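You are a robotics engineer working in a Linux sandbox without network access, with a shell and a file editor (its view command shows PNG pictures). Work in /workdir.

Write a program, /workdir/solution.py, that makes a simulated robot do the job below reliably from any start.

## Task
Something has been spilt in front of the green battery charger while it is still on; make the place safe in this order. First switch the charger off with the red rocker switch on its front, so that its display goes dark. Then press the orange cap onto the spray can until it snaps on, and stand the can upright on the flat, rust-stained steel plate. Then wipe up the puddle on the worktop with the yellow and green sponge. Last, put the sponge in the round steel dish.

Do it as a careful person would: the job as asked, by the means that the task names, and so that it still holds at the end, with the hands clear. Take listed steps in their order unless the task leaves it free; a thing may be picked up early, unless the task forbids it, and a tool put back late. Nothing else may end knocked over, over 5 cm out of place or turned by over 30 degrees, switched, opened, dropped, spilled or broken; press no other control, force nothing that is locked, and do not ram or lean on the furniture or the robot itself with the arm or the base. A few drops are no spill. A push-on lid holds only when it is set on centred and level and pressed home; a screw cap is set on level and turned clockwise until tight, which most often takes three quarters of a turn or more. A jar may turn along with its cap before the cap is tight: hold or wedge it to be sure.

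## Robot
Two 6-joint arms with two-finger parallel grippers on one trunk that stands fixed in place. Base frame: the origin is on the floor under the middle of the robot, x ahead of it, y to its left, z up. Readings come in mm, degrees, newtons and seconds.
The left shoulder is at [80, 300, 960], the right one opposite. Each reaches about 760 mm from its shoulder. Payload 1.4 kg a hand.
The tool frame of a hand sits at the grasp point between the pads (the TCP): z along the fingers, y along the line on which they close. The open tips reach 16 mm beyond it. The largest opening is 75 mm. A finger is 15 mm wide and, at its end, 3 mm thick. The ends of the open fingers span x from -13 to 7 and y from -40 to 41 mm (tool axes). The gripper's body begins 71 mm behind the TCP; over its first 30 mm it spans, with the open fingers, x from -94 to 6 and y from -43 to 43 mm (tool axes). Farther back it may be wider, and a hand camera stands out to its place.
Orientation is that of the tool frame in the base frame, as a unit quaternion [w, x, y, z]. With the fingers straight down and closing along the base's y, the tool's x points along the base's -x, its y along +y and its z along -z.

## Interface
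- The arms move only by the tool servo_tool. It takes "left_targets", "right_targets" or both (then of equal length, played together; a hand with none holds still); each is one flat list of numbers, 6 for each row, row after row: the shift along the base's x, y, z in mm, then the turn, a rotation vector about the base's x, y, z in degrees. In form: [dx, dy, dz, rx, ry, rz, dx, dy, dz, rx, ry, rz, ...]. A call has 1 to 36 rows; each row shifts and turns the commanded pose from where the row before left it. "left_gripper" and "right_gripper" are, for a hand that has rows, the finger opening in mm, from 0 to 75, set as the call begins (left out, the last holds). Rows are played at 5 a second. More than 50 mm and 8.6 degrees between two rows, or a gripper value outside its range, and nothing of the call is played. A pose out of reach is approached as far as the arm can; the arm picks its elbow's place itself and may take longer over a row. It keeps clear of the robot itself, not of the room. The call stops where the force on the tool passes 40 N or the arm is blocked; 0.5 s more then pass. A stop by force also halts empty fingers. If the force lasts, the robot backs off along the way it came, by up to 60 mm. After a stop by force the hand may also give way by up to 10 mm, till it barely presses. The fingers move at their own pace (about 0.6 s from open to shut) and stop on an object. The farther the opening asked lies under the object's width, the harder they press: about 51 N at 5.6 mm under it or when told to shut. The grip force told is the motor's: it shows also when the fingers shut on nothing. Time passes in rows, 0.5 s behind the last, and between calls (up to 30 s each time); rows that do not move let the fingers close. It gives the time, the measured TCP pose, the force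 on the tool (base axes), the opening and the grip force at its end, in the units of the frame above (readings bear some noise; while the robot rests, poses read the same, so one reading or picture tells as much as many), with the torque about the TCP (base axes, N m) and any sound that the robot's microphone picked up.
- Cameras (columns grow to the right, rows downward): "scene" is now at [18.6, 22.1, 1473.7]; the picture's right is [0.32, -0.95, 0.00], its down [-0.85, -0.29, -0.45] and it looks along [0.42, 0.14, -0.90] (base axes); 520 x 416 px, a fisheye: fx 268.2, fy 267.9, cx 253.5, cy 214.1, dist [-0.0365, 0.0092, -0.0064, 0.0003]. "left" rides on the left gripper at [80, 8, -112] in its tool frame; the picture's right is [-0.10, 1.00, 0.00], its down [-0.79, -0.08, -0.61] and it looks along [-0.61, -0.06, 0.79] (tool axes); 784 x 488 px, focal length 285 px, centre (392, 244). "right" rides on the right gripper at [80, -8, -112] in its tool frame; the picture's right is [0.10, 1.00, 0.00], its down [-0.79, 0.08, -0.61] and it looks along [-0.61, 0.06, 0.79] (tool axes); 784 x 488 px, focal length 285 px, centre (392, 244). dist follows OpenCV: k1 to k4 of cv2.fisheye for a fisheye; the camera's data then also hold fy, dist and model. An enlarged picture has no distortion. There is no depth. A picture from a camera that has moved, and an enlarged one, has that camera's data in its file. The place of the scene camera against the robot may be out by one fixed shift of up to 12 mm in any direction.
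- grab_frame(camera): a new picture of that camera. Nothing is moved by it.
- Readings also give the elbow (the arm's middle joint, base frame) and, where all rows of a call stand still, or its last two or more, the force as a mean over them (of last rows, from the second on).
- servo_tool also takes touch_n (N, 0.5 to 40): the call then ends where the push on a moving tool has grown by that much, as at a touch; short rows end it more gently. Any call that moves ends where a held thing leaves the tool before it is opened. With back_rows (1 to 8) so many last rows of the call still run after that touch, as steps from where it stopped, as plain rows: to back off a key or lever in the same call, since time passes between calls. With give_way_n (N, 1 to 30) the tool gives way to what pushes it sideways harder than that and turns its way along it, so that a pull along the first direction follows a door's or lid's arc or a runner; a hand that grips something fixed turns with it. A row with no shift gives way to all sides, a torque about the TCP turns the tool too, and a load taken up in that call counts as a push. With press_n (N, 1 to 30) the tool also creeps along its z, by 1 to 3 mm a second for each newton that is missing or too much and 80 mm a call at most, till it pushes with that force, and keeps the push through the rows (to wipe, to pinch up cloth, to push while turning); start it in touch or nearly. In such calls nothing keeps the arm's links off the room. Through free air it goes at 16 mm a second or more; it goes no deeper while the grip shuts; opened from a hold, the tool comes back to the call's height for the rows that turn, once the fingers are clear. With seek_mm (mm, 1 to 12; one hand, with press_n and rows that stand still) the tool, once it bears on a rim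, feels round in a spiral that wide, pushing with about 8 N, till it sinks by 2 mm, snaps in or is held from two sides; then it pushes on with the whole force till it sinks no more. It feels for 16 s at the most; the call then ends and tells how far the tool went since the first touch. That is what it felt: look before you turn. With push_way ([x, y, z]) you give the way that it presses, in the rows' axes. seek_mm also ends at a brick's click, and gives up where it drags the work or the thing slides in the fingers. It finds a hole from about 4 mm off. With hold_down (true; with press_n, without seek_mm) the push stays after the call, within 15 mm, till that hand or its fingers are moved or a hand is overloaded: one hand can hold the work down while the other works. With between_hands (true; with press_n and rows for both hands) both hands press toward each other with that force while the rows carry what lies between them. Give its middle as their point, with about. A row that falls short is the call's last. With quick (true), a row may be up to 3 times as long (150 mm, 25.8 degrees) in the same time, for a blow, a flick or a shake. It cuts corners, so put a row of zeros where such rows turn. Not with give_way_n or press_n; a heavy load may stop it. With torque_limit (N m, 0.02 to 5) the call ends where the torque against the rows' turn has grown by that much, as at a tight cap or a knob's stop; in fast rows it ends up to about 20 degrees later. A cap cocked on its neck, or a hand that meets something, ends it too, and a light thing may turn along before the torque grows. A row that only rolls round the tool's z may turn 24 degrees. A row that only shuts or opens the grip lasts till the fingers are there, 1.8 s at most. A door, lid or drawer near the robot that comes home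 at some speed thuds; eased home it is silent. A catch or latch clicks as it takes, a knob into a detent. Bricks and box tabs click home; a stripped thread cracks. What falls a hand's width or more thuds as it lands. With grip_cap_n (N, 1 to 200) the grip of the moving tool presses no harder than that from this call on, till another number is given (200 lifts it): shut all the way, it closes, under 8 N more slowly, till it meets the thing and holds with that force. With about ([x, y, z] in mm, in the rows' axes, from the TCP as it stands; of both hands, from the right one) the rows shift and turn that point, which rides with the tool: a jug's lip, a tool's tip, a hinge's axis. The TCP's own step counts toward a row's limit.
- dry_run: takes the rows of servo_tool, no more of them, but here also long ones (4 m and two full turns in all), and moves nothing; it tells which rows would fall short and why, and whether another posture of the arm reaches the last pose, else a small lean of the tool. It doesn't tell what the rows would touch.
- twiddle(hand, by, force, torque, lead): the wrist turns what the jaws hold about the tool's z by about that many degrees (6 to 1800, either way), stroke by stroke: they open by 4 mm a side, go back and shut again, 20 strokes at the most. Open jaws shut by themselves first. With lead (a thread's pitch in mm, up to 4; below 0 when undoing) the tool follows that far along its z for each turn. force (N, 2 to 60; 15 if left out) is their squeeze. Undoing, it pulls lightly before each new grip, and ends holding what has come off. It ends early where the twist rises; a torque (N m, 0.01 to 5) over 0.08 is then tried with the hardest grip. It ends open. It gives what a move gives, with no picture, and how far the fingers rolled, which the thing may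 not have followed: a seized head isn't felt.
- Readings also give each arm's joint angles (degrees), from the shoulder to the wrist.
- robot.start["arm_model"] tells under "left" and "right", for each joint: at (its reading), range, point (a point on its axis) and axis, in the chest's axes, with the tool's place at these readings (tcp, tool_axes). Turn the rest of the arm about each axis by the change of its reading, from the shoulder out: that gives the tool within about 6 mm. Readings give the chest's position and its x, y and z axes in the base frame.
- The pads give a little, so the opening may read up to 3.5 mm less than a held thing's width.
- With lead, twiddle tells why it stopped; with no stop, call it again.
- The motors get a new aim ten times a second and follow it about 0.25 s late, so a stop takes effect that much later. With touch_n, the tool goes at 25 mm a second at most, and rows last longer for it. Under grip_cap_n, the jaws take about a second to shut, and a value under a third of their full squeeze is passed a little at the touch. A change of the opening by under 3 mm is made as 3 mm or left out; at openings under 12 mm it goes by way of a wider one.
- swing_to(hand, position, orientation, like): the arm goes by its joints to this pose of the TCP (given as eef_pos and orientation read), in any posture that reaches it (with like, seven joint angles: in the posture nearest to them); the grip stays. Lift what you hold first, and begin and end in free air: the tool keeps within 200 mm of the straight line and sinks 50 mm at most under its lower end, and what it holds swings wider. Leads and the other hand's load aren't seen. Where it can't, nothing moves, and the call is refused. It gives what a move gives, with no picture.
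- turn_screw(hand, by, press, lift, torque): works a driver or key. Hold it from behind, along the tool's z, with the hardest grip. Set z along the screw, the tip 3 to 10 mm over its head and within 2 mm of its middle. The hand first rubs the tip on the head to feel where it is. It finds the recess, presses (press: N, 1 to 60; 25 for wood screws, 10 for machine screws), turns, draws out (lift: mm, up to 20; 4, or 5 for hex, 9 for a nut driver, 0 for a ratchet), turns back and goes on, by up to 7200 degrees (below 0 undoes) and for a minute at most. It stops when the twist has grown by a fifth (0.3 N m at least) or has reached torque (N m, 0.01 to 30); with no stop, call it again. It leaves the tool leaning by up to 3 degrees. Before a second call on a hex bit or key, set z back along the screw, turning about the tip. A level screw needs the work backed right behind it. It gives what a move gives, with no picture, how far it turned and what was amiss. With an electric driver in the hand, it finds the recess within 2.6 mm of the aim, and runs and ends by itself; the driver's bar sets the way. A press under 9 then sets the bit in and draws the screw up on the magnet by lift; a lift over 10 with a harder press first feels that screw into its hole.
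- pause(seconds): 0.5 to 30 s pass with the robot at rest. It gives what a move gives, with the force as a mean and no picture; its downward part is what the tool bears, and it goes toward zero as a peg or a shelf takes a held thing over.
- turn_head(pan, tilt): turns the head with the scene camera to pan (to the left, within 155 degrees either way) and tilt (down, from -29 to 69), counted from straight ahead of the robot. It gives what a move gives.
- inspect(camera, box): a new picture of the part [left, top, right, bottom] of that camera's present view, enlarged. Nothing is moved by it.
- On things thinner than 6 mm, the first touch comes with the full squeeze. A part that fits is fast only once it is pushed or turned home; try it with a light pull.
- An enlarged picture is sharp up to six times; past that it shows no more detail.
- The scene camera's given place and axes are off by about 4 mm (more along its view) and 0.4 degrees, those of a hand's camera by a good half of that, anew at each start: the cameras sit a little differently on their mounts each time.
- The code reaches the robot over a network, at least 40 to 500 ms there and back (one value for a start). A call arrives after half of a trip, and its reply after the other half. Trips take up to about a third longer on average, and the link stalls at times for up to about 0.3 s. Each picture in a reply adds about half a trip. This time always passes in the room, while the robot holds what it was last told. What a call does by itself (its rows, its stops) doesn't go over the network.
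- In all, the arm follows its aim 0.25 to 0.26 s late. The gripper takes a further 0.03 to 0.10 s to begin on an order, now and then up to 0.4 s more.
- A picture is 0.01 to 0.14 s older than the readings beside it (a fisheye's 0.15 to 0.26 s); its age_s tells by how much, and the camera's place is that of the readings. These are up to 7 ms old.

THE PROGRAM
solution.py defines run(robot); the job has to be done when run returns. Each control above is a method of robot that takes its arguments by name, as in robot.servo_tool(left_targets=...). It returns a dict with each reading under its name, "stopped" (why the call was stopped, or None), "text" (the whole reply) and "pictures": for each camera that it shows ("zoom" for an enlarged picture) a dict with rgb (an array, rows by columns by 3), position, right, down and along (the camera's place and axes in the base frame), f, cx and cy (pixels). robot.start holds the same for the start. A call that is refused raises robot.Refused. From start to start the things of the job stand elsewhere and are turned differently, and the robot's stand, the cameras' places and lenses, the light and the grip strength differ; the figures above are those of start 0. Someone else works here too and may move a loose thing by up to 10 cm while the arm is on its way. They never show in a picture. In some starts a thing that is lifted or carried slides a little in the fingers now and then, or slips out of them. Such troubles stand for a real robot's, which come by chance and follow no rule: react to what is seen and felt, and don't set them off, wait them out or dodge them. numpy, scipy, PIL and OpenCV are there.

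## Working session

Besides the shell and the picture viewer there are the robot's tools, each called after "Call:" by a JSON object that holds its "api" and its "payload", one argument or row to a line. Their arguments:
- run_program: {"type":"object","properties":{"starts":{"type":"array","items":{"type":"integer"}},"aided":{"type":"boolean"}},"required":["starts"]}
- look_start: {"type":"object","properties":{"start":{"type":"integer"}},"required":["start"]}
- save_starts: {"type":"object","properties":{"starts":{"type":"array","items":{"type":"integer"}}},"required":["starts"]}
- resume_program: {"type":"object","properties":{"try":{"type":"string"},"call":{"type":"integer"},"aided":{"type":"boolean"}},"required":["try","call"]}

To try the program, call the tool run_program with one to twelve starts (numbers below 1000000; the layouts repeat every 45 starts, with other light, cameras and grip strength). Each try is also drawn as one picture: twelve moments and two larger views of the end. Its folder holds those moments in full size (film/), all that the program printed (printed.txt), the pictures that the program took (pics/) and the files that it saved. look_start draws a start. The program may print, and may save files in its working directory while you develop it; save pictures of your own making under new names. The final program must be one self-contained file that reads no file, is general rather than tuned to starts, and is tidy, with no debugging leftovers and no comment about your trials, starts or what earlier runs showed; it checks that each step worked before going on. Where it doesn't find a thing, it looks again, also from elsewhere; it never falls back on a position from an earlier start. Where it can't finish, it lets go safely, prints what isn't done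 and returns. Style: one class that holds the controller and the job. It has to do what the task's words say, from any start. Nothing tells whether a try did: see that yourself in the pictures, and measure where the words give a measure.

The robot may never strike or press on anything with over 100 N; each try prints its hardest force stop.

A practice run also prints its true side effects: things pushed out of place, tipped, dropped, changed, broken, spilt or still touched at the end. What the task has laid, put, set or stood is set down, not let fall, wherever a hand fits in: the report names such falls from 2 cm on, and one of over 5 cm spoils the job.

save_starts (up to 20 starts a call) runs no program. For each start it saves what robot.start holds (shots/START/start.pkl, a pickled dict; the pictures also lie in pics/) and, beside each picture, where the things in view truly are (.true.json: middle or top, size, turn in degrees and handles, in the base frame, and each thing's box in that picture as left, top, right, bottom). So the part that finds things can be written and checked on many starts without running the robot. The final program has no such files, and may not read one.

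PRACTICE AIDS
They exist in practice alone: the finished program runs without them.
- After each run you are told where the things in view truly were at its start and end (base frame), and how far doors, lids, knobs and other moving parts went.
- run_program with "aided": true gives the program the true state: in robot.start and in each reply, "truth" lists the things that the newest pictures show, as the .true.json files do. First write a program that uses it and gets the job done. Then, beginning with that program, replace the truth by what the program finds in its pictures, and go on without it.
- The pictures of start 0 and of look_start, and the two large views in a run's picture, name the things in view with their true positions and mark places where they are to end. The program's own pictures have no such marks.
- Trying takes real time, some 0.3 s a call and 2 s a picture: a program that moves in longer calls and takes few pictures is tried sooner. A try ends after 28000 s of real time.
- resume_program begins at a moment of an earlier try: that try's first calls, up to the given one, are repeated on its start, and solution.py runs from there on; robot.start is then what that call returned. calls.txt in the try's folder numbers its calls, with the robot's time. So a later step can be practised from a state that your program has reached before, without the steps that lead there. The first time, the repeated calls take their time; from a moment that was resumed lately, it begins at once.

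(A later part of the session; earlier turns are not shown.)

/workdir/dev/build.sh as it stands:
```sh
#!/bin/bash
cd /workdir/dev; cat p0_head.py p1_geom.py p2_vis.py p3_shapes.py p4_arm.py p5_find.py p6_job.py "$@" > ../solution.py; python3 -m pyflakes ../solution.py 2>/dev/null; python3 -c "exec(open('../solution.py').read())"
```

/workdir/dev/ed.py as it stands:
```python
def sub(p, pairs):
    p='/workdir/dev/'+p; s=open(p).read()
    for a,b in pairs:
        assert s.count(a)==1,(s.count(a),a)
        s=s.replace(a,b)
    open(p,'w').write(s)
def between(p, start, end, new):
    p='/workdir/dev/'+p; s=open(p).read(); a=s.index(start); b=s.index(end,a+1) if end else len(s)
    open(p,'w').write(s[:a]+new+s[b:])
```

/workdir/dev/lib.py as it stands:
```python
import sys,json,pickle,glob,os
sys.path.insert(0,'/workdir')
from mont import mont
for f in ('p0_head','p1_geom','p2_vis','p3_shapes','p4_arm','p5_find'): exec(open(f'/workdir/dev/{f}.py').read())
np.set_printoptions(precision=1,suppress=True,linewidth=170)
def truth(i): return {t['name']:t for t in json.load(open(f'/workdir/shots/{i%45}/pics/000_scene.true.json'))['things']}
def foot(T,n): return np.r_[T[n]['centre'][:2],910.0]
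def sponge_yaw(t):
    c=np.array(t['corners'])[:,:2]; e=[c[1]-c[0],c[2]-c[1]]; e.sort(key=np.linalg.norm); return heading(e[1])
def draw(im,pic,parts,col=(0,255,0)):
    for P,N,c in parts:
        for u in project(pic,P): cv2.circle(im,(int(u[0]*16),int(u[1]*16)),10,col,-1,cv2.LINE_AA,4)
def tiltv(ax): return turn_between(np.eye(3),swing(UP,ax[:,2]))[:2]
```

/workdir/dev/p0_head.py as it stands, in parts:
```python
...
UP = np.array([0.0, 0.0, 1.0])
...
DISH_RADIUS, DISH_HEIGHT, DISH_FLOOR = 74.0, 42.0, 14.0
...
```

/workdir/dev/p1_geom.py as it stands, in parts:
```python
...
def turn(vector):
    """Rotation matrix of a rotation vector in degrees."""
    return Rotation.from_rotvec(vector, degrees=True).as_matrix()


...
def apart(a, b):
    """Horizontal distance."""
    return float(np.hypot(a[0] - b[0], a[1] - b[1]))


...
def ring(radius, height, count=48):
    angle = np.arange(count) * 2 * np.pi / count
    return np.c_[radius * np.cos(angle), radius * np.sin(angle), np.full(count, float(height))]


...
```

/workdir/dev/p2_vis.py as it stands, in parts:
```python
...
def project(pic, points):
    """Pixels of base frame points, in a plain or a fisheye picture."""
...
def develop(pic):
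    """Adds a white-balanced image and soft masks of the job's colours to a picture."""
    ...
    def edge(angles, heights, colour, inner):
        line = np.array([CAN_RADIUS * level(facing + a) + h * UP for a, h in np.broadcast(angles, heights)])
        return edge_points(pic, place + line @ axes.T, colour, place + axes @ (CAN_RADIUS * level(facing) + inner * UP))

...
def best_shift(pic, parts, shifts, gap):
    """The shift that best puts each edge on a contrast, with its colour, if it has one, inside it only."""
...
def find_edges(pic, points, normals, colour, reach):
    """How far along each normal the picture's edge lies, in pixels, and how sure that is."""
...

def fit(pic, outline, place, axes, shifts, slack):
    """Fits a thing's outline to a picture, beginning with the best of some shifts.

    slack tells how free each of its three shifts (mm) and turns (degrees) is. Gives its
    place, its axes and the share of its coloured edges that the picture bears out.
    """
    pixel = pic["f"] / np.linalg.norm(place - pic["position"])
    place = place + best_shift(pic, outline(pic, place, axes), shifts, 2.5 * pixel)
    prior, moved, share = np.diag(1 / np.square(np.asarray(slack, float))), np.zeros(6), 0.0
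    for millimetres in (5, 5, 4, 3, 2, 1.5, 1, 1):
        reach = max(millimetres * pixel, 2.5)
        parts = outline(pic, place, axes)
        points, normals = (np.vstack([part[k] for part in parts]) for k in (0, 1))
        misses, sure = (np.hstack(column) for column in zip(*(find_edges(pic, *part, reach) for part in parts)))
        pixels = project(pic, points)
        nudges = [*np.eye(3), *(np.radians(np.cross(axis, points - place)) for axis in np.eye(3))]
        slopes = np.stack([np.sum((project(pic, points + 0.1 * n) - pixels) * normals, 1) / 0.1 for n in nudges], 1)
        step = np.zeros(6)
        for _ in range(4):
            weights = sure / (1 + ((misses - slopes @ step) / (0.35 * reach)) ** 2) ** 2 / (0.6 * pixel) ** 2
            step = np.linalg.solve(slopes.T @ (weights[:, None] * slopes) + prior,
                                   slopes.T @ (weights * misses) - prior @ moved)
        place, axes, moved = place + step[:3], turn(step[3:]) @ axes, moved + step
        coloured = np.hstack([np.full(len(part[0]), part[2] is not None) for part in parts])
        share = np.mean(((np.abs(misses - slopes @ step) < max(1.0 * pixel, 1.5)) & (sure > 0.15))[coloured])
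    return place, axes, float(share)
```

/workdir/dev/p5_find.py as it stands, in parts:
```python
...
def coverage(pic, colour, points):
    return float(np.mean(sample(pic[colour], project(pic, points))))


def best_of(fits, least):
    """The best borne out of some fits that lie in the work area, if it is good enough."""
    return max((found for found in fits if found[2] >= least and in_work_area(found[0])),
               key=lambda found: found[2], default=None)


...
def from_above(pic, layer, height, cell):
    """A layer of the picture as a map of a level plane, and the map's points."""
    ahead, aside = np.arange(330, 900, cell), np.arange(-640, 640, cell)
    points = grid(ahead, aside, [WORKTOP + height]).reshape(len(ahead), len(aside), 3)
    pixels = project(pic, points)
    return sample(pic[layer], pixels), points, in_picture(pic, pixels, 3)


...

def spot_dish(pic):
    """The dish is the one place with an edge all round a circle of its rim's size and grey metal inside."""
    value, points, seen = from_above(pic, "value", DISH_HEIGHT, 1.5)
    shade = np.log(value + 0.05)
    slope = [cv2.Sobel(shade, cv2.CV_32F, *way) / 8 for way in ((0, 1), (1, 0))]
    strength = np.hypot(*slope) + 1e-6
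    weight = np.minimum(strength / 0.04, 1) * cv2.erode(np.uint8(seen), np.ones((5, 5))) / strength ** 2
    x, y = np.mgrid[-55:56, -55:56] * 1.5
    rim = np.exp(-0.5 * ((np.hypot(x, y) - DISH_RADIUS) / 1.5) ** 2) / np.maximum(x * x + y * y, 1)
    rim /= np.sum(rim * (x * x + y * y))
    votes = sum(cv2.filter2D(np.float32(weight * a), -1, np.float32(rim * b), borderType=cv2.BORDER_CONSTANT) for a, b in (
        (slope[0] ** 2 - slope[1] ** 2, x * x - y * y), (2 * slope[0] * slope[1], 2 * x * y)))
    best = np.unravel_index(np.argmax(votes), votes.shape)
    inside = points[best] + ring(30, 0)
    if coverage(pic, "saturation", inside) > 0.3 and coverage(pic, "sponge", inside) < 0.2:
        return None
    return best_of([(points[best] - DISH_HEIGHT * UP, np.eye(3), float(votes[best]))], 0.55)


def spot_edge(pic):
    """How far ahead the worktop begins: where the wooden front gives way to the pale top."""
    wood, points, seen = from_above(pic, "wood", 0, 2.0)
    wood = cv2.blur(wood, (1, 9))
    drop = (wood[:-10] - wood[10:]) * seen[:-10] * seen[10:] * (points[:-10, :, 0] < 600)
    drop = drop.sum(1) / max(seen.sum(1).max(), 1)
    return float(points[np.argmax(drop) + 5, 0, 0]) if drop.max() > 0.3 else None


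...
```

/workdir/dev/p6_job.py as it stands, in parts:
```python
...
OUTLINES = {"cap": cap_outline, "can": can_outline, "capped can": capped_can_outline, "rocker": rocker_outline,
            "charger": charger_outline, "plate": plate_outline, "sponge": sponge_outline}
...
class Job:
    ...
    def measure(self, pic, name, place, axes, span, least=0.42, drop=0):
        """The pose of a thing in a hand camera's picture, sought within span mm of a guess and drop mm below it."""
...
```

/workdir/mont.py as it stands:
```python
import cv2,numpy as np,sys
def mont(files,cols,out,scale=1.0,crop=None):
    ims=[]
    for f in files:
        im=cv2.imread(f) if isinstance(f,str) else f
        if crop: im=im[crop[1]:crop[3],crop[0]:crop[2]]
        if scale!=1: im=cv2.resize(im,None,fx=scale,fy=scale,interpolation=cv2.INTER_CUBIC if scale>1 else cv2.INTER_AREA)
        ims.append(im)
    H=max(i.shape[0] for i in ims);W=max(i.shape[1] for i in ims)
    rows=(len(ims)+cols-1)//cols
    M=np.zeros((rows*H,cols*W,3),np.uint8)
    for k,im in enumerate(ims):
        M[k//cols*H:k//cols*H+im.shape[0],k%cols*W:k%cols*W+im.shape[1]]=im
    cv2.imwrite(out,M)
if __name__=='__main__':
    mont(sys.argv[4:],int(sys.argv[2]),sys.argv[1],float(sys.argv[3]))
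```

```bash
cd /workdir && cat dev/ed.py && cp dev/p5_find.py dev/p5_old.py && python3 - <<'E'
exec(open('dev/ed.py').read())
s=open('dev/p5_find.py').read()
a=s.index('def spot_dish'); b=s.index('def spot_edge')
s=s[:a]+'''def circle_votes(pic, radius, height):
    """For each point of the worktop, the share of a circle over it along which there is an edge."""
    value, points, seen = from_above(pic, "value", height, 1.5)
    seen = np.uint8(seen & (from_above(pic, "sponge", height, 1.5)[0] < 0.5))
    slope = [cv2.Sobel(np.log(value + 0.05), cv2.CV_32F, *way) / 8 for way in ((0, 1), (1, 0))]
    strength = np.hypot(*slope) + 1e-6
    weight = np.minimum(strength / 0.04, 1) * cv2.erode(seen, np.ones((5, 5))) / strength ** 2
    x, y = np.mgrid[-55:56, -55:56] * 1.5
    rim = np.exp(-0.5 * ((np.hypot(x, y) - radius) / 1.5) ** 2) / np.maximum(x * x + y * y, 1)
    rim /= np.sum(rim * (x * x + y * y))
    pairs = (slope[0] ** 2 - slope[1] ** 2, x * x - y * y), (2 * slope[0] * slope[1], 2 * x * y)
    return sum(cv2.filter2D(np.float32(weight * a), -1, np.float32(rim * b), borderType=cv2.BORDER_CONSTANT)
               for a, b in pairs), points - height * UP


def spot_dish(pic):
    """The dish is the one place with edges all round the circles of its rim and its floor, and grey metal inside."""
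    votes, points = circle_votes(pic, DISH_RADIUS, DISH_HEIGHT)
    votes = 0.55 * votes + 0.45 * circle_votes(pic, DISH_RADIUS - 8.5, DISH_FLOOR - 4)[0]
    best = np.unravel_index(np.argmax(votes), votes.shape)
    inside = points[best] + ring(30, DISH_HEIGHT)
    if coverage(pic, "saturation", inside) > 0.3 and coverage(pic, "sponge", inside) < 0.2:
        return None
    return best_of([(points[best], np.eye(3), float(votes[best]))], 0.0)


'''+s[b:]
open('dev/p5_find.py','w').write(s)
E
cat > dev/an24.py <<'E'
exec(open('dev/lib.py').read())
import re
from multiprocessing import Pool
def one(d):
    log=open(d+'/log.txt').read(); out=[]
    first=None
    for m in re.finditer(r'(SURVEY|RECHECK) sc(\d+)([^\n]*)',log):
        n=int(m[2])
        if m[1]=='RECHECK' and 'dish' not in m[3]: continue
        ks=[n] if m[1]=='RECHECK' else [n-2,n-1,n]
        res=[]
        for k in ks:
            f=f'{d}/sc{k:02d}.pkl'
            if os.path.exists(f):
                s=spot_dish(develop(pickle.load(open(f,'rb'))))
                if s: res.append(s)
        if not res: continue
        res.sort(key=lambda s:-s[2])
        if first is None: first=res[0][0]
        bad=[s[2] for s in res if apart(s[0],first)>8]; good=[s[2] for s in res if apart(s[0],first)<=8]
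        out.append(f"{m[1][0]}{max(good,default=0):.2f}/{max(bad,default=0):.2f}")
    return d[5:]+' '+' '.join(out[:1]+out[-4:])
with Pool(8) as p:
    for r in p.map(one,sorted(glob.glob('runs/03[12]_start*')+glob.glob('runs/028_start*'))): print(r)
E
export OMP_NUM_THREADS=1; nproc; time python3 dev/an24.py
```

```text
def sub(p, pairs):
    p='/workdir/dev/'+p; s=open(p).read()
    for a,b in pairs:
        assert s.count(a)==1,(s.count(a),a)
        s=s.replace(a,b)
    open(p,'w').write(s)
def between(p, start, end, new):
    p='/workdir/dev/'+p; s=open(p).read(); a=s.index(start); b=s.index(end,a+1) if end else len(s)
    open(p,'w').write(s[:a]+new+s[b:])
1
028_start12 S0.62/0.28 S0.64/0.00 S0.63/0.00 S0.64/0.00 S0.65/0.00
028_start13 S0.57/0.35 S0.56/0.33 S0.56/0.30 S0.55/0.25 S0.51/0.25
028_start14 S0.61/0.36 S0.61/0.37 S0.61/0.22 S0.61/0.23 S0.53/0.29
028_start15 S0.64/0.35 S0.64/0.35 S0.64/0.00 S0.64/0.26 S0.53/0.00
028_start16 S0.63/0.32 S0.63/0.00 S0.62/0.00 S0.63/0.29 S0.53/0.00
028_start17 S0.66/0.35 S0.65/0.34 S0.64/0.33 S0.66/0.33 S0.65/0.33
028_start18 S0.63/0.24 S0.57/0.36 S0.63/0.35 S0.64/0.35 S0.52/0.35
028_start19 S0.62/0.34 S0.62/0.35 S0.00/0.56 S0.61/0.30 S0.53/0.29
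028_start20 S0.63/0.34 S0.63/0.36 S0.63/0.31 S0.63/0.32 S0.53/0.24
028_start21 S0.62/0.32 S0.62/0.32 S0.62/0.00 S0.62/0.00 S0.48/0.00
028_start22 S0.66/0.38 S0.66/0.34 S0.66/0.34 S0.67/0.34 S0.54/0.34
028_start23 S0.62/0.34 S0.61/0.34 S0.62/0.34 S0.62/0.34 S0.62/0.34
031_start12 S0.63/0.29 S0.64/0.28 S0.63/0.27 S0.64/0.27 S0.53/0.33
031_start17 S0.66/0.35 S0.66/0.35 S0.65/0.35 S0.66/0.35 S0.53/0.32
031_start23 S0.62/0.34 S0.62/0.33 S0.62/0.33 S0.63/0.33 S0.56/0.31
031_start27 S0.61/0.30 S0.61/0.28 S0.61/0.26 S0.60/0.00 S0.51/0.28
031_start3 S0.64/0.32 S0.65/0.31 S0.65/0.31 S0.65/0.31 S0.52/0.29
031_start33 S0.63/0.35 S0.65/0.32 S0.64/0.29 S0.65/0.31 S0.66/0.31
031_start35 S0.59/0.36 S0.59/0.29 S0.59/0.29 S0.60/0.29 S0.60/0.29
031_start41 S0.65/0.33 S0.00/0.52 S0.64/0.26 S0.64/0.31 S0.56/0.31
031_start43 S0.63/0.26 S0.63/0.31 S0.63/0.00 S0.63/0.00 S0.63/0.31
031_start51 S0.63/0.34 S0.64/0.31 S0.64/0.31 S0.65/0.31 S0.51/0.32
031_start56 S0.63/0.27 S0.63/0.00 S0.63/0.00 S0.64/0.00 S0.63/0.00
031_start63 S0.63/0.25 S0.62/0.36 S0.63/0.34 S0.63/0.35 S0.63/0.35
032_start24 S0.64/0.37 S0.64/0.33 S0.64/0.33 R0.00/0.25 S0.53/0.30
032_start26 S0.62/0.34 S0.62/0.27 S0.62/0.27 R0.00/0.28 S0.55/0.27
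032_start29 S0.62/0.36 S0.62/0.34 S0.62/0.33 R0.00/0.34 S0.50/0.30
032_start31 S0.63/0.29 S0.00/0.65 S0.00/0.64 R0.00/0.27 S0.00/0.51
032_start33 S0.63/0.33 S0.62/0.32 S0.63/0.32 R0.30/0.00 S0.00/0.55
032_start34 S0.62/0.32 S0.61/0.31 S0.62/0.31 R0.00/0.35 S0.52/0.31
032_start35 S0.59/0.34 S0.53/0.28 S0.53/0.29 S0.54/0.29 S0.54/0.29
032_start40 S0.64/0.32 S0.64/0.27 S0.63/0.27 R0.26/0.00 S0.55/0.27
032_start43 S0.63/0.31 S0.63/0.31 S0.63/0.31 R0.00/0.24 S0.51/0.00
032_start51 S0.65/0.37 S0.65/0.32 S0.65/0.30 R0.51/0.00 S0.56/0.31
032_start56 S0.63/0.27 S0.63/0.32 S0.63/0.31 S0.63/0.32 S0.63/0.37
032_start63 S0.63/0.37 S0.63/0.35 S0.62/0.34 R0.39/0.00 S0.00/0.52
real	1m19.385s
user	2m29.924s
sys	0m5.204s
```

```bash
cd /workdir && sed -i 's/float(votes\[best\]))\], 0.0)/float(votes[best]))], 0.43)/' dev/p5_find.py && grep -h SURVEY runs/028_start19/log.txt runs/031_start41/log.txt runs/032_start33/log.txt runs/032_start63/log.txt | sed 's/\(SURVEY sc[0-9]*\).*dish/\1 dish/' | cut -c1-60; cat > dev/an25.py <<'E'
exec(open('dev/lib.py').read())
import re
ims=[]
for d,k in (('runs/028_start19',-3),('runs/031_start41',-4),('runs/032_start33',-1),('runs/032_start63',-1),('runs/032_start35',-1),('runs/032_start31',-1)):
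    n=int(re.findall(r'SURVEY sc(\d+)',open(d+'/log.txt').read())[k])
    res=[]
    for j in (n-2,n-1,n):
        pic=develop(pickle.load(open(f'{d}/sc{j:02d}.pkl','rb'))); s=spot_dish(pic)
        if s: res.append((s[2],s[0],pic))
    print(d,[(round(r[0],2),r[1]) for r in res])
    sh,c,pic=max(res,key=lambda r:r[0])
    im=pic['rgb'][...,::-1].copy(); u=project(pic,c+30*UP).astype(int)
    for q in project(pic,c+ring(DISH_RADIUS,DISH_HEIGHT)): cv2.circle(im,(int(q[0]),int(q[1])),1,(0,255,0),-1)
    im=cv2.copyMakeBorder(im,200,200,200,200,cv2.BORDER_CONSTANT)
    ims.append(im[u[1]+200-90:u[1]+200+90,u[0]+200-110:u[0]+200+110])
mont(ims,3,'v/m1.png',1.8)
E
python3 dev/an25.py
```

```text
SURVEY sc03 dish [622.5 -433.] 0;
SURVEY sc10 dish [622.5 -433.] 0;
SURVEY sc23 dish [622.5 -433.] 0;
SURVEY sc26 dish [622.5 -433.] 0;
SURVEY sc36 dish [622.5 -433.] 0; capped can [581.2 313.1] 0
SURVEY sc39 dish [622.5 -433.] 0;
SURVEY sc46 dish [621. -433.] 0;
SURVEY sc03 dish [684. -347.5] 0;
SURVEY sc10 dish [684. -347.5] 0;
SURVEY sc23 dish [684. -347.5] 0;
SURVEY sc26 dish [684. -347.5] 0;
SURVEY sc40 dish [684. -347.5] 0; capped can [620. 382.9] -0
SURVEY sc43 dish [684. -347.5] 0;
SURVEY sc51 dish [684. -347.5] 0;
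SURVEY sc62 dish [682.5 -347.5] 0;
SURVEY sc03 dish [630. -283.] 0;
SURVEY sc10 dish [630. -283.] 0;
SURVEY sc23 dish [630. -283.] 0;
SURVEY sc26 dish [630. -283.] 0;
SURVEY sc38 dish [630. -283.] 0;
SURVEY sc41 dish [630. -283.] 0;
SURVEY sc49 dish [630. -283.] 0;
SURVEY sc61 dish [630. -283.] 0;
SURVEY sc03 dish [588. -427.] 0;
SURVEY sc10 dish [588. -427.] 0;
SURVEY sc23 dish [588. -427.] 0;
SURVEY sc26 dish [588. -427.] 0;
SURVEY sc39 dish [589.5 -427.] 0;
SURVEY sc42 dish [589.5 -427.] 0;
SURVEY sc50 dish [588. -427.] 0;
SURVEY sc62 dish [588. -427.] 0;
runs/028_start19 [(0.56, array([ 609. , -425.5,  910. ]))]
runs/031_start41 [(0.52, array([ 667.5, -343. ,  910. ]))]
runs/032_start33 [(0.55, array([ 622.5, -277. ,  910. ]))]
runs/032_start63 [(0.52, array([ 582., -421.,  910.]))]
runs/032_start35 [(0.54, array([ 577.5, -280. ,  910. ]))]
runs/032_start31 [(0.51, array([ 595.5, -482.5,  910. ]))]
```

View /workdir/v/m1.png

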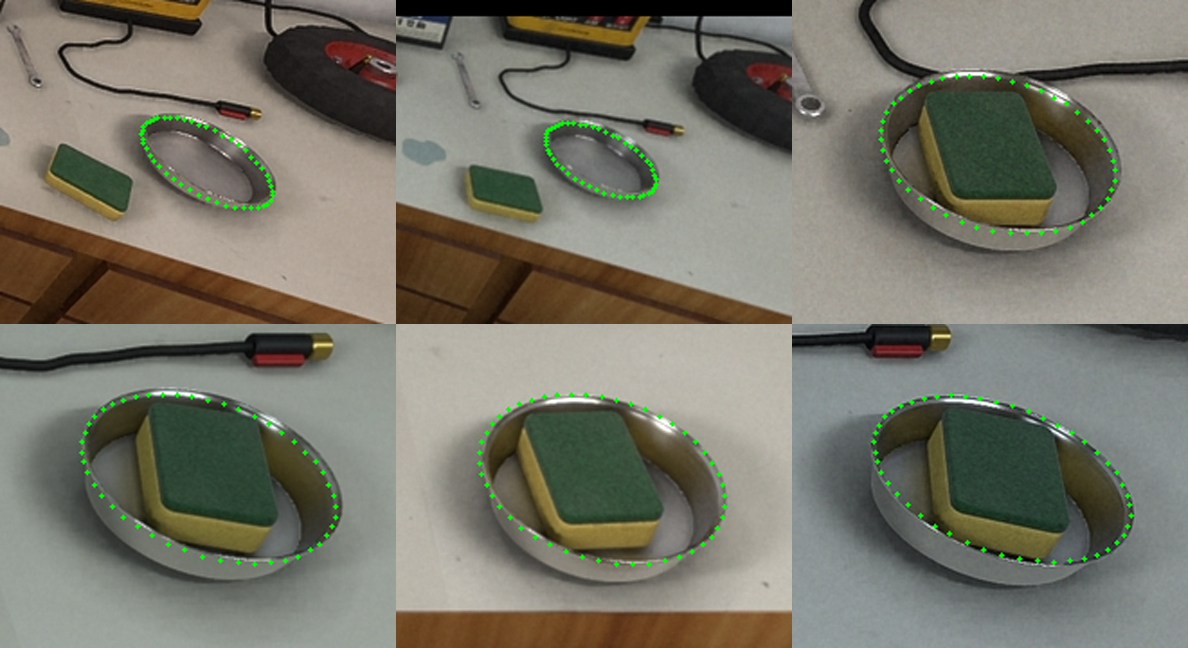

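```bash
cd /workdir && python3 - <<'E'
exec(open('dev/ed.py').read())
sub('p5_find.py',[('''    votes, points = circle_votes(pic, DISH_RADIUS, DISH_HEIGHT)
    votes = 0.55 * votes + 0.45 * circle_votes(pic, DISH_RADIUS - 8.5, DISH_FLOOR - 4)[0]
    best = np.unravel_index(np.argmax(votes), votes.shape)
''','''    rim, points = circle_votes(pic, DISH_RADIUS, DISH_HEIGHT)
    votes = 0.55 * rim + 0.45 * circle_votes(pic, DISH_RADIUS - 8.5, DISH_FLOOR - 4)[0]
    best = np.unravel_index(np.argmax(rim * (votes > 0.9 * votes.max())), votes.shape)
''')])
E
python3 dev/an25.py; cat > dev/an26.py <<'E'
exec(open('dev/lib.py').read())
ims=[]
for f in sorted(glob.glob('runs/03[12]_start*/held*.pkl')):
    pic,place,axes,things,who=pickle.load(open(f,'rb'))
    if 'stow_sponge' not in who or 'grasp' in who: continue
    pic=develop(pic); c=things['dish'][0]
    rim,points=circle_votes(pic,DISH_RADIUS,DISH_HEIGHT); fl=circle_votes(pic,DISH_RADIUS-8.5,DISH_FLOOR-4)[0]
    v=0.55*rim+0.45*fl
    b=np.unravel_index(np.argmax(v),v.shape)
    d=np.linalg.norm(points-points[b],axis=2)
    print(f[5:],(points[b]-c)[:2],f'{v[b]:.2f} rim {rim[b]:.2f} fl {fl[b]:.2f} second {v[d>20].max():.2f}',pic['rgb'].shape)
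    im=pic['rgb'][...,::-1].copy()
    for q in project(pic,points[b]+ring(DISH_RADIUS,DISH_HEIGHT)): cv2.circle(im,(int(q[0]),int(q[1])),3,(0,255,0),-1)
    ims.append(im[::-1,::-1])
mont(ims[:20],5,'v/m1.png',0.4)
E
python3 dev/an26.py
```

```text
runs/028_start19 [(0.55, array([ 607.5, -424. ,  910. ]))]
runs/031_start41 [(0.52, array([ 667.5, -341.5,  910. ]))]
runs/032_start33 [(0.55, array([ 622.5, -277. ,  910. ]))]
runs/032_start63 [(0.51, array([ 583.5, -421. ,  910. ]))]
runs/032_start35 [(0.52, array([ 579. , -281.5,  910. ]))]
runs/032_start31 [(0.51, array([ 595.5, -482.5,  910. ]))]
031_start12/held50.pkl [10.5 16.5] 0.30 rim 0.26 fl 0.35 second 0.22 (488, 784, 3)
031_start17/held56.pkl [-3.   1.5] 0.34 rim 0.43 fl 0.23 second 0.23 (488, 784, 3)
031_start23/held56.pkl [0.  7.5] 0.39 rim 0.44 fl 0.33 second 0.20 (488, 784, 3)
031_start27/held56.pkl [ 0.  -1.5] 0.45 rim 0.48 fl 0.40 second 0.25 (488, 784, 3)
031_start3/held57.pkl [0.  4.5] 0.31 rim 0.39 fl 0.21 second 0.28 (488, 784, 3)
031_start41/held59.pkl [3. 3.] 0.37 rim 0.34 fl 0.41 second 0.22 (488, 784, 3)
031_start51/held67.pkl [ 0.  -4.5] 0.35 rim 0.41 fl 0.27 second 0.22 (488, 784, 3)
032_start24/held52.pkl [ 4.5 -3. ] 0.29 rim 0.31 fl 0.26 second 0.25 (488, 784, 3)
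032_start26/held51.pkl [-1.5  1.5] 0.34 rim 0.35 fl 0.31 second 0.23 (488, 784, 3)
032_start29/held52.pkl [0. 0.] 0.36 rim 0.41 fl 0.29 second 0.22 (488, 784, 3)
032_start31/held52.pkl [ 136.5 -208.5] 0.25 rim 0.36 fl 0.10 second 0.18 (488, 784, 3)
032_start31/held71.pkl [3.  1.5] 0.41 rim 0.43 fl 0.38 second 0.38 (488, 784, 3)
032_start33/held58.pkl [-10.5  -1.5] 0.19 rim 0.21 fl 0.17 second 0.18 (488, 784, 3)
032_start34/held51.pkl [-1.5 -3. ] 0.37 rim 0.40 fl 0.34 second 0.32 (488, 784, 3)
032_start35/held58.pkl [ 0.  -1.5] 0.33 rim 0.25 fl 0.43 second 0.18 (488, 784, 3)
032_start40/held51.pkl [-1.5  4.5] 0.38 rim 0.34 fl 0.42 second 0.19 (488, 784, 3)
032_start43/held58.pkl [1.5 0. ] 0.40 rim 0.49 fl 0.29 second 0.20 (488, 784, 3)
032_start51/held59.pkl [ 6.  -1.5] 0.27 rim 0.37 fl 0.15 second 0.20 (488, 784, 3)
032_start63/held59.pkl [  76.5 -166.5] 0.26 rim 0.38 fl 0.13 second 0.21 (488, 784, 3)
```

View /workdir/v/m1.png

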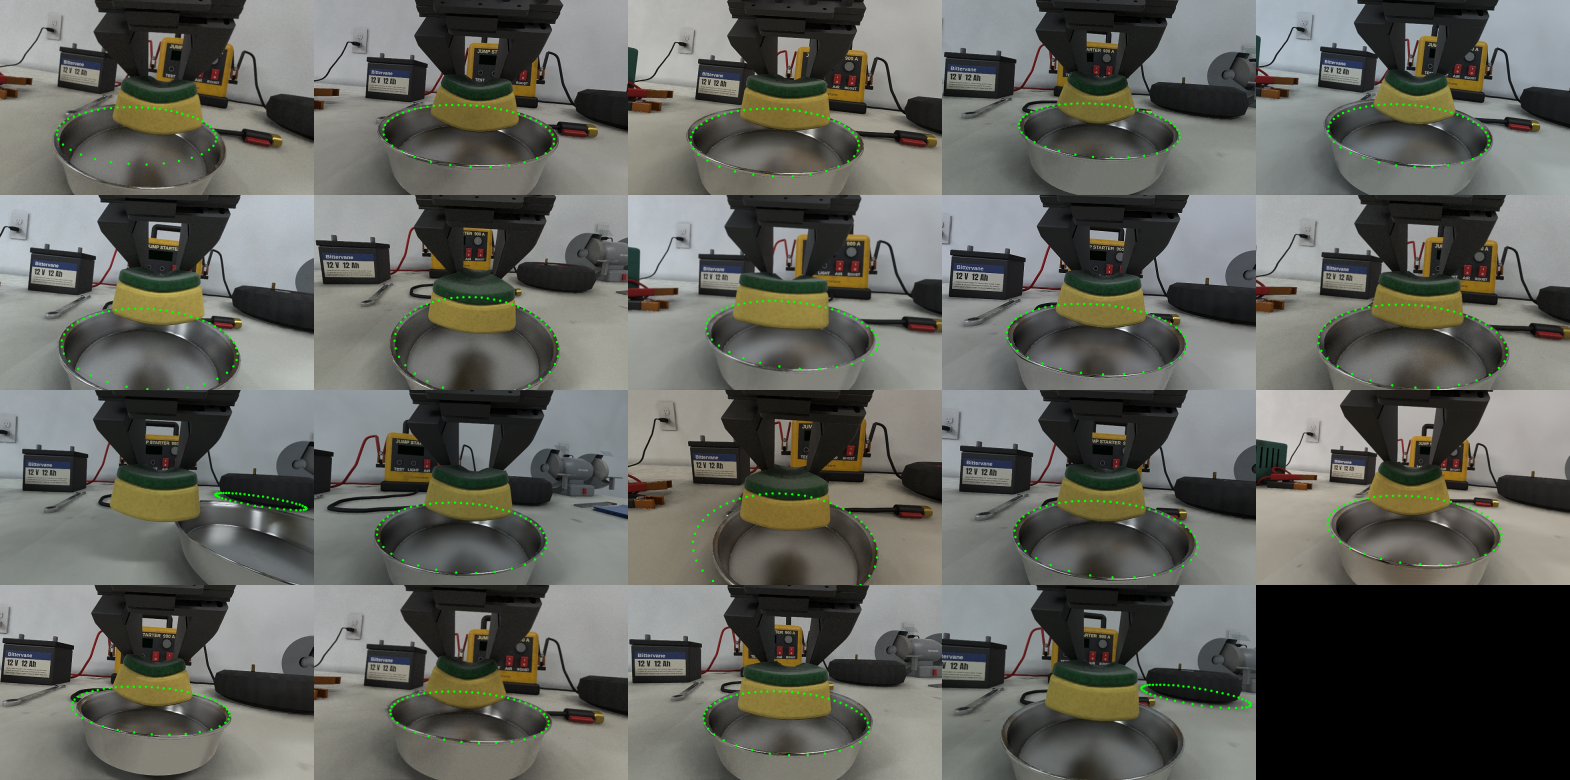

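```bash
cd /workdir && cp dev/p2_vis.py dev/p2_old.py && python3 - <<'E'
exec(open('dev/ed.py').read())
between('p2_vis.py','def fit(pic',None,'''def fit(pic, outline, place, axes, shifts, slack):
    """Fits a thing's outline to a picture, beginning with the best of some shifts.

    slack tells how free each of its three shifts (mm) and turns (degrees) is. An edge without
    a colour counts by its direction only, as print that runs along it may be taken for it.
    Gives the place, the axes and the share of the coloured edges that the picture bears out.
    """
    pixel = pic["f"] / np.linalg.norm(place - pic["position"])
    place = place + best_shift(pic, outline(pic, place, axes), shifts, 2.5 * pixel)
    moved, share = np.zeros(6), 0.0
    for millimetres in (5, 5, 4, 3, 2, 1.5, 1, 1):
        reach = max(millimetres * pixel, 2.5)
        parts = outline(pic, place, axes)
        points, normals = (np.vstack([part[k] for part in parts]) for k in (0, 1))
        misses, sure = (np.hstack(column) for column in zip(*(find_edges(pic, *part, reach) for part in parts)))
        pixels = project(pic, points)
        nudges = [*np.eye(3), *(np.radians(np.cross(axis, points - place)) for axis in np.eye(3))]
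        slopes = np.stack([np.sum((project(pic, points + 0.1 * n) - pixels) * normals, 1) / 0.1 for n in nudges], 1)
        plain = np.repeat(np.diag([part[2] is None for part in parts]), [len(part[0]) for part in parts], 0)
        slopes, prior = np.c_[slopes, pixel * plain], np.diag(1 / np.square([*slack, *[PLAIN] * len(parts)]))
        step = np.zeros(len(prior))
        for _ in range(4):
            weights = sure / (1 + ((misses - slopes @ step) / (0.35 * reach)) ** 2) ** 2 / (0.6 * pixel) ** 2
            step = np.linalg.solve(slopes.T @ (weights[:, None] * slopes) + prior,
                                   slopes.T @ (weights * misses) - prior[:, :6] @ moved)
        place, axes, moved = place + step[:3], turn(step[3:6]) @ axes, moved + step[:6]
        share = np.mean(((np.abs(misses - slopes @ step) < max(pixel, 1.5)) & (sure > 0.15))[~plain.any(1)])
    return place, axes, float(share)


''')
E
cat > dev/an27.py <<'E'
exec(open('dev/lib.py').read()); exec(open('dev/p6_job.py').read())
class J(Job):
    def __init__(s): pass
_fit=fit
def fit(*a):
    global last
    last=_fit(*a); return last
def go(pic,name,place,axes,a,k):
    try: J().measure(pic,name,place,axes,*a,**k)
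    except RuntimeError: pass
    p,ax,sh=last; return np.r_[p+126*ax[:,2]-place-126*axes[:,2],tiltv(ax)-tiltv(axes),sh*10]
for f in sorted(glob.glob(sys.argv[1])):
    pic,name,place,axes,a,k=pickle.load(open(f,'rb'))
    if int(f.split('fit')[1][:2])>int(sys.argv[2]): continue
    pic=develop(pic); R=[]
    for PLAIN in (0.001,0.5,2):
        R.append(go(pic,name,place,axes,a,k))
    print(f[9:-4],a[0],R[0],'|',*[np.r_[(r-R[0])[:5],r[5]] for r in R[1:]])
E
python3 dev/an27.py 'runs/032_start*/fit*_can.pkl' 30 | sed 's/  */ /g'
```

```text
start24/fit16_can 36 [-1.5 -1. -0.9 -0.1 -0.4 10. ] | [-0.1 -0. 0. -0. 0. 10. ] [-0.1 -0. 0. -0. 0. 10. ]
start24/fit18_can 20 [-0.1 -1.8 0.2 -0. -0.2 10. ] | [-0. -0. 0. -0. 0. 10.] [-0. -0. 0. -0. 0. 10.]
start24/fit20_can 10 [ 1.1 -3.3 1. -0.1 -0. 9.8] | [-0.1 -0. 0. -0. 0. 9.8] [-0.1 -0. 0. -0. 0. 9.8]
start26/fit16_can 36 [ 8.9 -1.6 2.7 -0.4 -0.7 8.7] | [-1.7 0.3 1.3 0. -0.1 8.7] [-2.9 0.4 2.2 -0.1 -0.3 9.2]
start26/fit18_can 20 [-0.8 -1.1 0.2 -0.2 -0.6 8.7] | [-1.9 0.3 1.6 -0. -0.3 9.3] [-3.1 0.3 2.5 -0.2 -0.4 9.3]
start26/fit20_can 10 [-2.2 -2.9 1.2 -0.3 -0.2 9.2] | [-0. 0. 0. 0.1 0. 9.2] [ 0.4 0.1 -0.4 0.2 0. 9.2]
start29/fit16_can 36 [-5.2 7.1 0.9 0.8 -0.7 9.3] | [-0. 0. 0. 0. 0. 9.3] [-0. 0. 0. 0. 0. 9.3]
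start29/fit18_can 20 [ 0. 0.3 0.7 -0.1 -0.2 9.5] | [ 0. -0. 0. -0. -0. 9.5] [ 0.1 -0. -0. 0. -0. 9.5]
start29/fit20_can 10 [ 3.2 -5.1 2.3 -0. 0. 10. ] | [ 0. -0. -0. -0. -0. 10.] [ 0.1 -0. -0. -0. -0. 10. ]
start31/fit16_can 36 [-2.4 3.6 5.8 1.4 -0.5 8.8] | [-3.5 1. 1. 0.1 -0.3 9.8] [-3.6 1. 1. 0.2 -0.3 9.8]
start31/fit18_can 20 [-3.3 1.5 1.5 0.1 -0.6 10. ] | [-0.2 0. 0. 0. 0. 10. ] [-0.3 0.1 0.1 0. 0. 10. ]
start31/fit20_can 10 [ 1.3 -0.2 0.7 0.1 -0.1 9.8] | [-0. 0. 0. 0. 0. 9.8] [-0. 0. 0. 0. 0. 9.8]
start33/fit16_can 36 [-5.3 -9.6 2.8 -0.6 -0.9 9.5] | [-0. 0. -0. 0.1 0. 9.5] [ 0. 0. -0. 0.1 0. 9.5]
start33/fit18_can 20 [-0. -1.3 0.1 -0.1 -0.7 9.5] | [-0. 0. 0. 0. 0. 9.5] [-0.1 0. 0. 0.1 0.1 9.5]
start33/fit20_can 10 [ 3.1 2.6 1.9 -0. -0. 9.8] | [ 0.1 0. -0.1 0.1 -0. 9.8] [ 0.2 0. -0.1 0.1 -0. 9.8]
start34/fit16_can 36 [ 0. 0.7 2.8 -0.3 -0.8 10. ] | [-0.1 0. 0. -0. 0. 10. ] [-0.2 0. 0. -0. 0.1 10. ]
start34/fit18_can 20 [ 0.1 -0. 0.1 -0. -0.3 10. ] | [-0.1 -0. -0. -0. 0. 10. ] [-0.1 -0. -0. -0. 0. 10. ]
start34/fit20_can 10 [ 0.9 -0.8 0.9 -0. -0. 10. ] | [-0. -0. -0. -0. 0. 10.] [-0. -0. 0. -0. 0. 10.]
start35/fit16_can 36 [-0.1 4.9 -5.9 -0.6 -0.1 10. ] | [ 0. 0. -0. 0. -0. 10.] [ 0.1 0. -0. 0. 0. 10. ]
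start35/fit18_can 20 [-0.2 0.3 -0.6 -0. -0. 10. ] | [-0.1 0. 0. -0. 0. 10. ] [-0.1 0. 0. -0. 0. 10. ]
start35/fit20_can 10 [ 1.6 -1.8 1.8 0. -0.1 10. ] | [-0. -0. -0. -0. 0. 10.] [-0. -0. -0. -0. 0. 10.]
start40/fit16_can 36 [-3.2 2.4 2.4 0.4 -0.5 10. ] | [ 0.1 -0. -0. -0.1 -0. 10. ] [ 0.1 -0.1 -0. -0.1 -0. 10. ]
start40/fit18_can 20 [-0.3 -0.6 0.3 0. -0.3 10. ] | [ 0.1 -0. -0. -0. -0. 10. ] [ 0.1 -0.1 -0. -0.1 -0. 10. ]
start40/fit20_can 10 [ 1.4 -0.9 0.9 -0. -0. 9.7] | [ 0. -0. -0. -0. -0. 9.7] [ 0.1 -0. -0. -0. -0. 9.7]
start43/fit16_can 36 [ 1.8 0.3 1.2 1.4 -0.5 8.1] | [-1.5 0.2 1. -0. -0.3 9.2] [-4.8 0.6 3. -0.1 -0.5 9.5]
start43/fit18_can 20 [-0.6 -2.2 0.7 -0. -0.3 8.3] | [-3.8 0.6 2.5 -0.1 -0.8 9.5] [-4.3 0.7 2.7 0. -0.6 9.3]
start43/fit20_can 10 [-2.5 1.9 2.5 -0. -0.2 9.2] | [-0.2 0.1 0.1 0. 0. 9.2] [-0.3 0.1 0.2 0. 0. 9.2]
start51/fit16_can 36 [-3.7 -2.5 8.1 0.9 -0.6 10. ] | [ 0.1 -0. 0. 0. -0.1 10. ] [ 0.4 -0.1 0. 0.1 -0.2 10. ]
start51/fit18_can 20 [-1.8 -2. 0.2 -0. -0.4 10. ] | [-0. 0. 0. -0. -0. 10.] [-0.1 0. 0. -0. -0. 10. ]
start51/fit20_can 10 [ 2.6 3.2 0.5 -0.1 -0.1 9.3] | [ 0. 0. -0. 0. 0. 9.5] [ 0.1 0. -0. 0. 0. 9.5]
start56/fit16_can 36 [11.5 5.9 -8.5 0.8 0.5 8. ] | [-9.2 2.8 7.9 0.7 -1.3 8.7] [-9.1 2.8 7.8 0.8 -1.2 8.9]
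start56/fit18_can 20 [ 0.7 -0.2 -1.7 0.2 0.7 8.2] | [-10.4 3.4 8.7 0.6 -1.6 9. ] [-10.6 3.4 8.8 0.7 -1.6 9. ]
start56/fit20_can 10 [-9.5 -1.1 2.3 -0.2 0.1 7.9] | [-1.4 0.8 1.4 0.4 -0.2 7.7] [-1.5 0.8 1.5 0.3 -0.2 7.7]
start56/fit25_can 36 [11.2 -1.1 -2.9 0.2 0.8 8. ] | [-4.4 1.1 3.3 -0.3 -0.3 8.2] [-13.3 4.1 10.5 0.8 -2.2 9. ]
start56/fit27_can 20 [-1.2 2.3 -1.3 0. 0.5 8.4] | [-9.1 2.9 8.3 0.9 -1.9 9. ] [-9. 2.9 8.2 1. -1.9 9. ]
start56/fit29_can 10 [-10.7 -3.4 -0.5 -0.1 0.1 7.7] | [-0.2 0.1 0.2 0. -0. 7.9] [-1.2 0.6 1.2 0.2 -0.1 7.7]
start63/fit16_can 36 [-5.4 -4.4 0. -1.2 -0.5 9.8] | [-0. 0. 0. 0. -0. 9.8] [-0. 0. 0. 0. 0. 9.8]
start63/fit18_can 20 [-0.4 -1.8 -0.4 -0.1 -0.3 9.7] | [ 0. -0. -0. -0. -0. 9.7] [ 0.1 -0. -0. -0. -0. 9.7]
start63/fit20_can 10 [ 2. -2.4 1.7 -0. 0. 10. ] | [ 0.1 -0. -0. 0. -0. 10. ] [ 0.1 -0. -0. -0. -0. 10. ]
```

```bash
cd /workdir && sed -i 's/\*\[PLAIN\] \* len(parts)/*[2] * len(parts)/' dev/p2_vis.py && cat > dev/an28.py <<'E'
exec(open('dev/lib.py').read()); exec(open('dev/p6_job.py').read())
class J(Job):
    def __init__(s): pass
_fit=fit
def fit(*a):
    global last
    last=_fit(*a); return last
ims=[]
for f in sys.argv[1:]:
    pic,name,place,axes,a,k=pickle.load(open('runs/'+f+'.pkl','rb')); pic=develop(pic)
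    try: J().measure(pic,name,place,axes,*a,**k)
    except RuntimeError: pass
    p,ax,sh=last; print(f,p+126*ax[:,2]-place-126*axes[:,2],tiltv(ax)-tiltv(axes),sh)
    im=cv2.resize(pic['rgb'][...,::-1],None,fx=2,fy=2,interpolation=cv2.INTER_CUBIC)
    for P,N,c in OUTLINES[name](pic,p,ax):
        m,s=find_edges(pic,P,N,c,3*pic['f']/np.linalg.norm(p-pic['position']))
        for u,n,mm,ss in zip(project(pic,P),N,m,s):
            cv2.circle(im,tuple(np.int32((2*u+.5)*16)),14,(0,255,0),-1,cv2.LINE_AA,4)
            if ss>0.1: cv2.circle(im,tuple(np.int32((2*(u+mm*n)+.5)*16)),14,(255,0,255),-1,cv2.LINE_AA,4)
    c=np.int32(2*project(pic,p+(110 if 'can' in name else 20)*ax[:,2])); im=cv2.copyMakeBorder(im,400,400,400,400,0)
    ims.append(im[c[1]+400-280:c[1]+400+280,c[0]+400-350:c[0]+400+350][::-1,::-1])
mont(ims,2,'v/m1.png',1)
E
python3 dev/an28.py 032_start56/fit18_can 032_start56/fit20_can 032_start43/fit18_can 032_start43/fit20_can
```

```text
032_start56/fit18_can [-9.9  3.3  7.1] [ 0.8 -0.8] 0.9016393442622951
032_start56/fit20_can [-11.   -0.3   3.8] [ 0.1 -0.1] 0.7741935483870968
032_start43/fit18_can [-4.9 -1.5  3.4] [-0.  -0.9] 0.9322033898305084
032_start43/fit20_can [-2.8  1.9  2.7] [-0.  -0.1] 0.9166666666666666
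```

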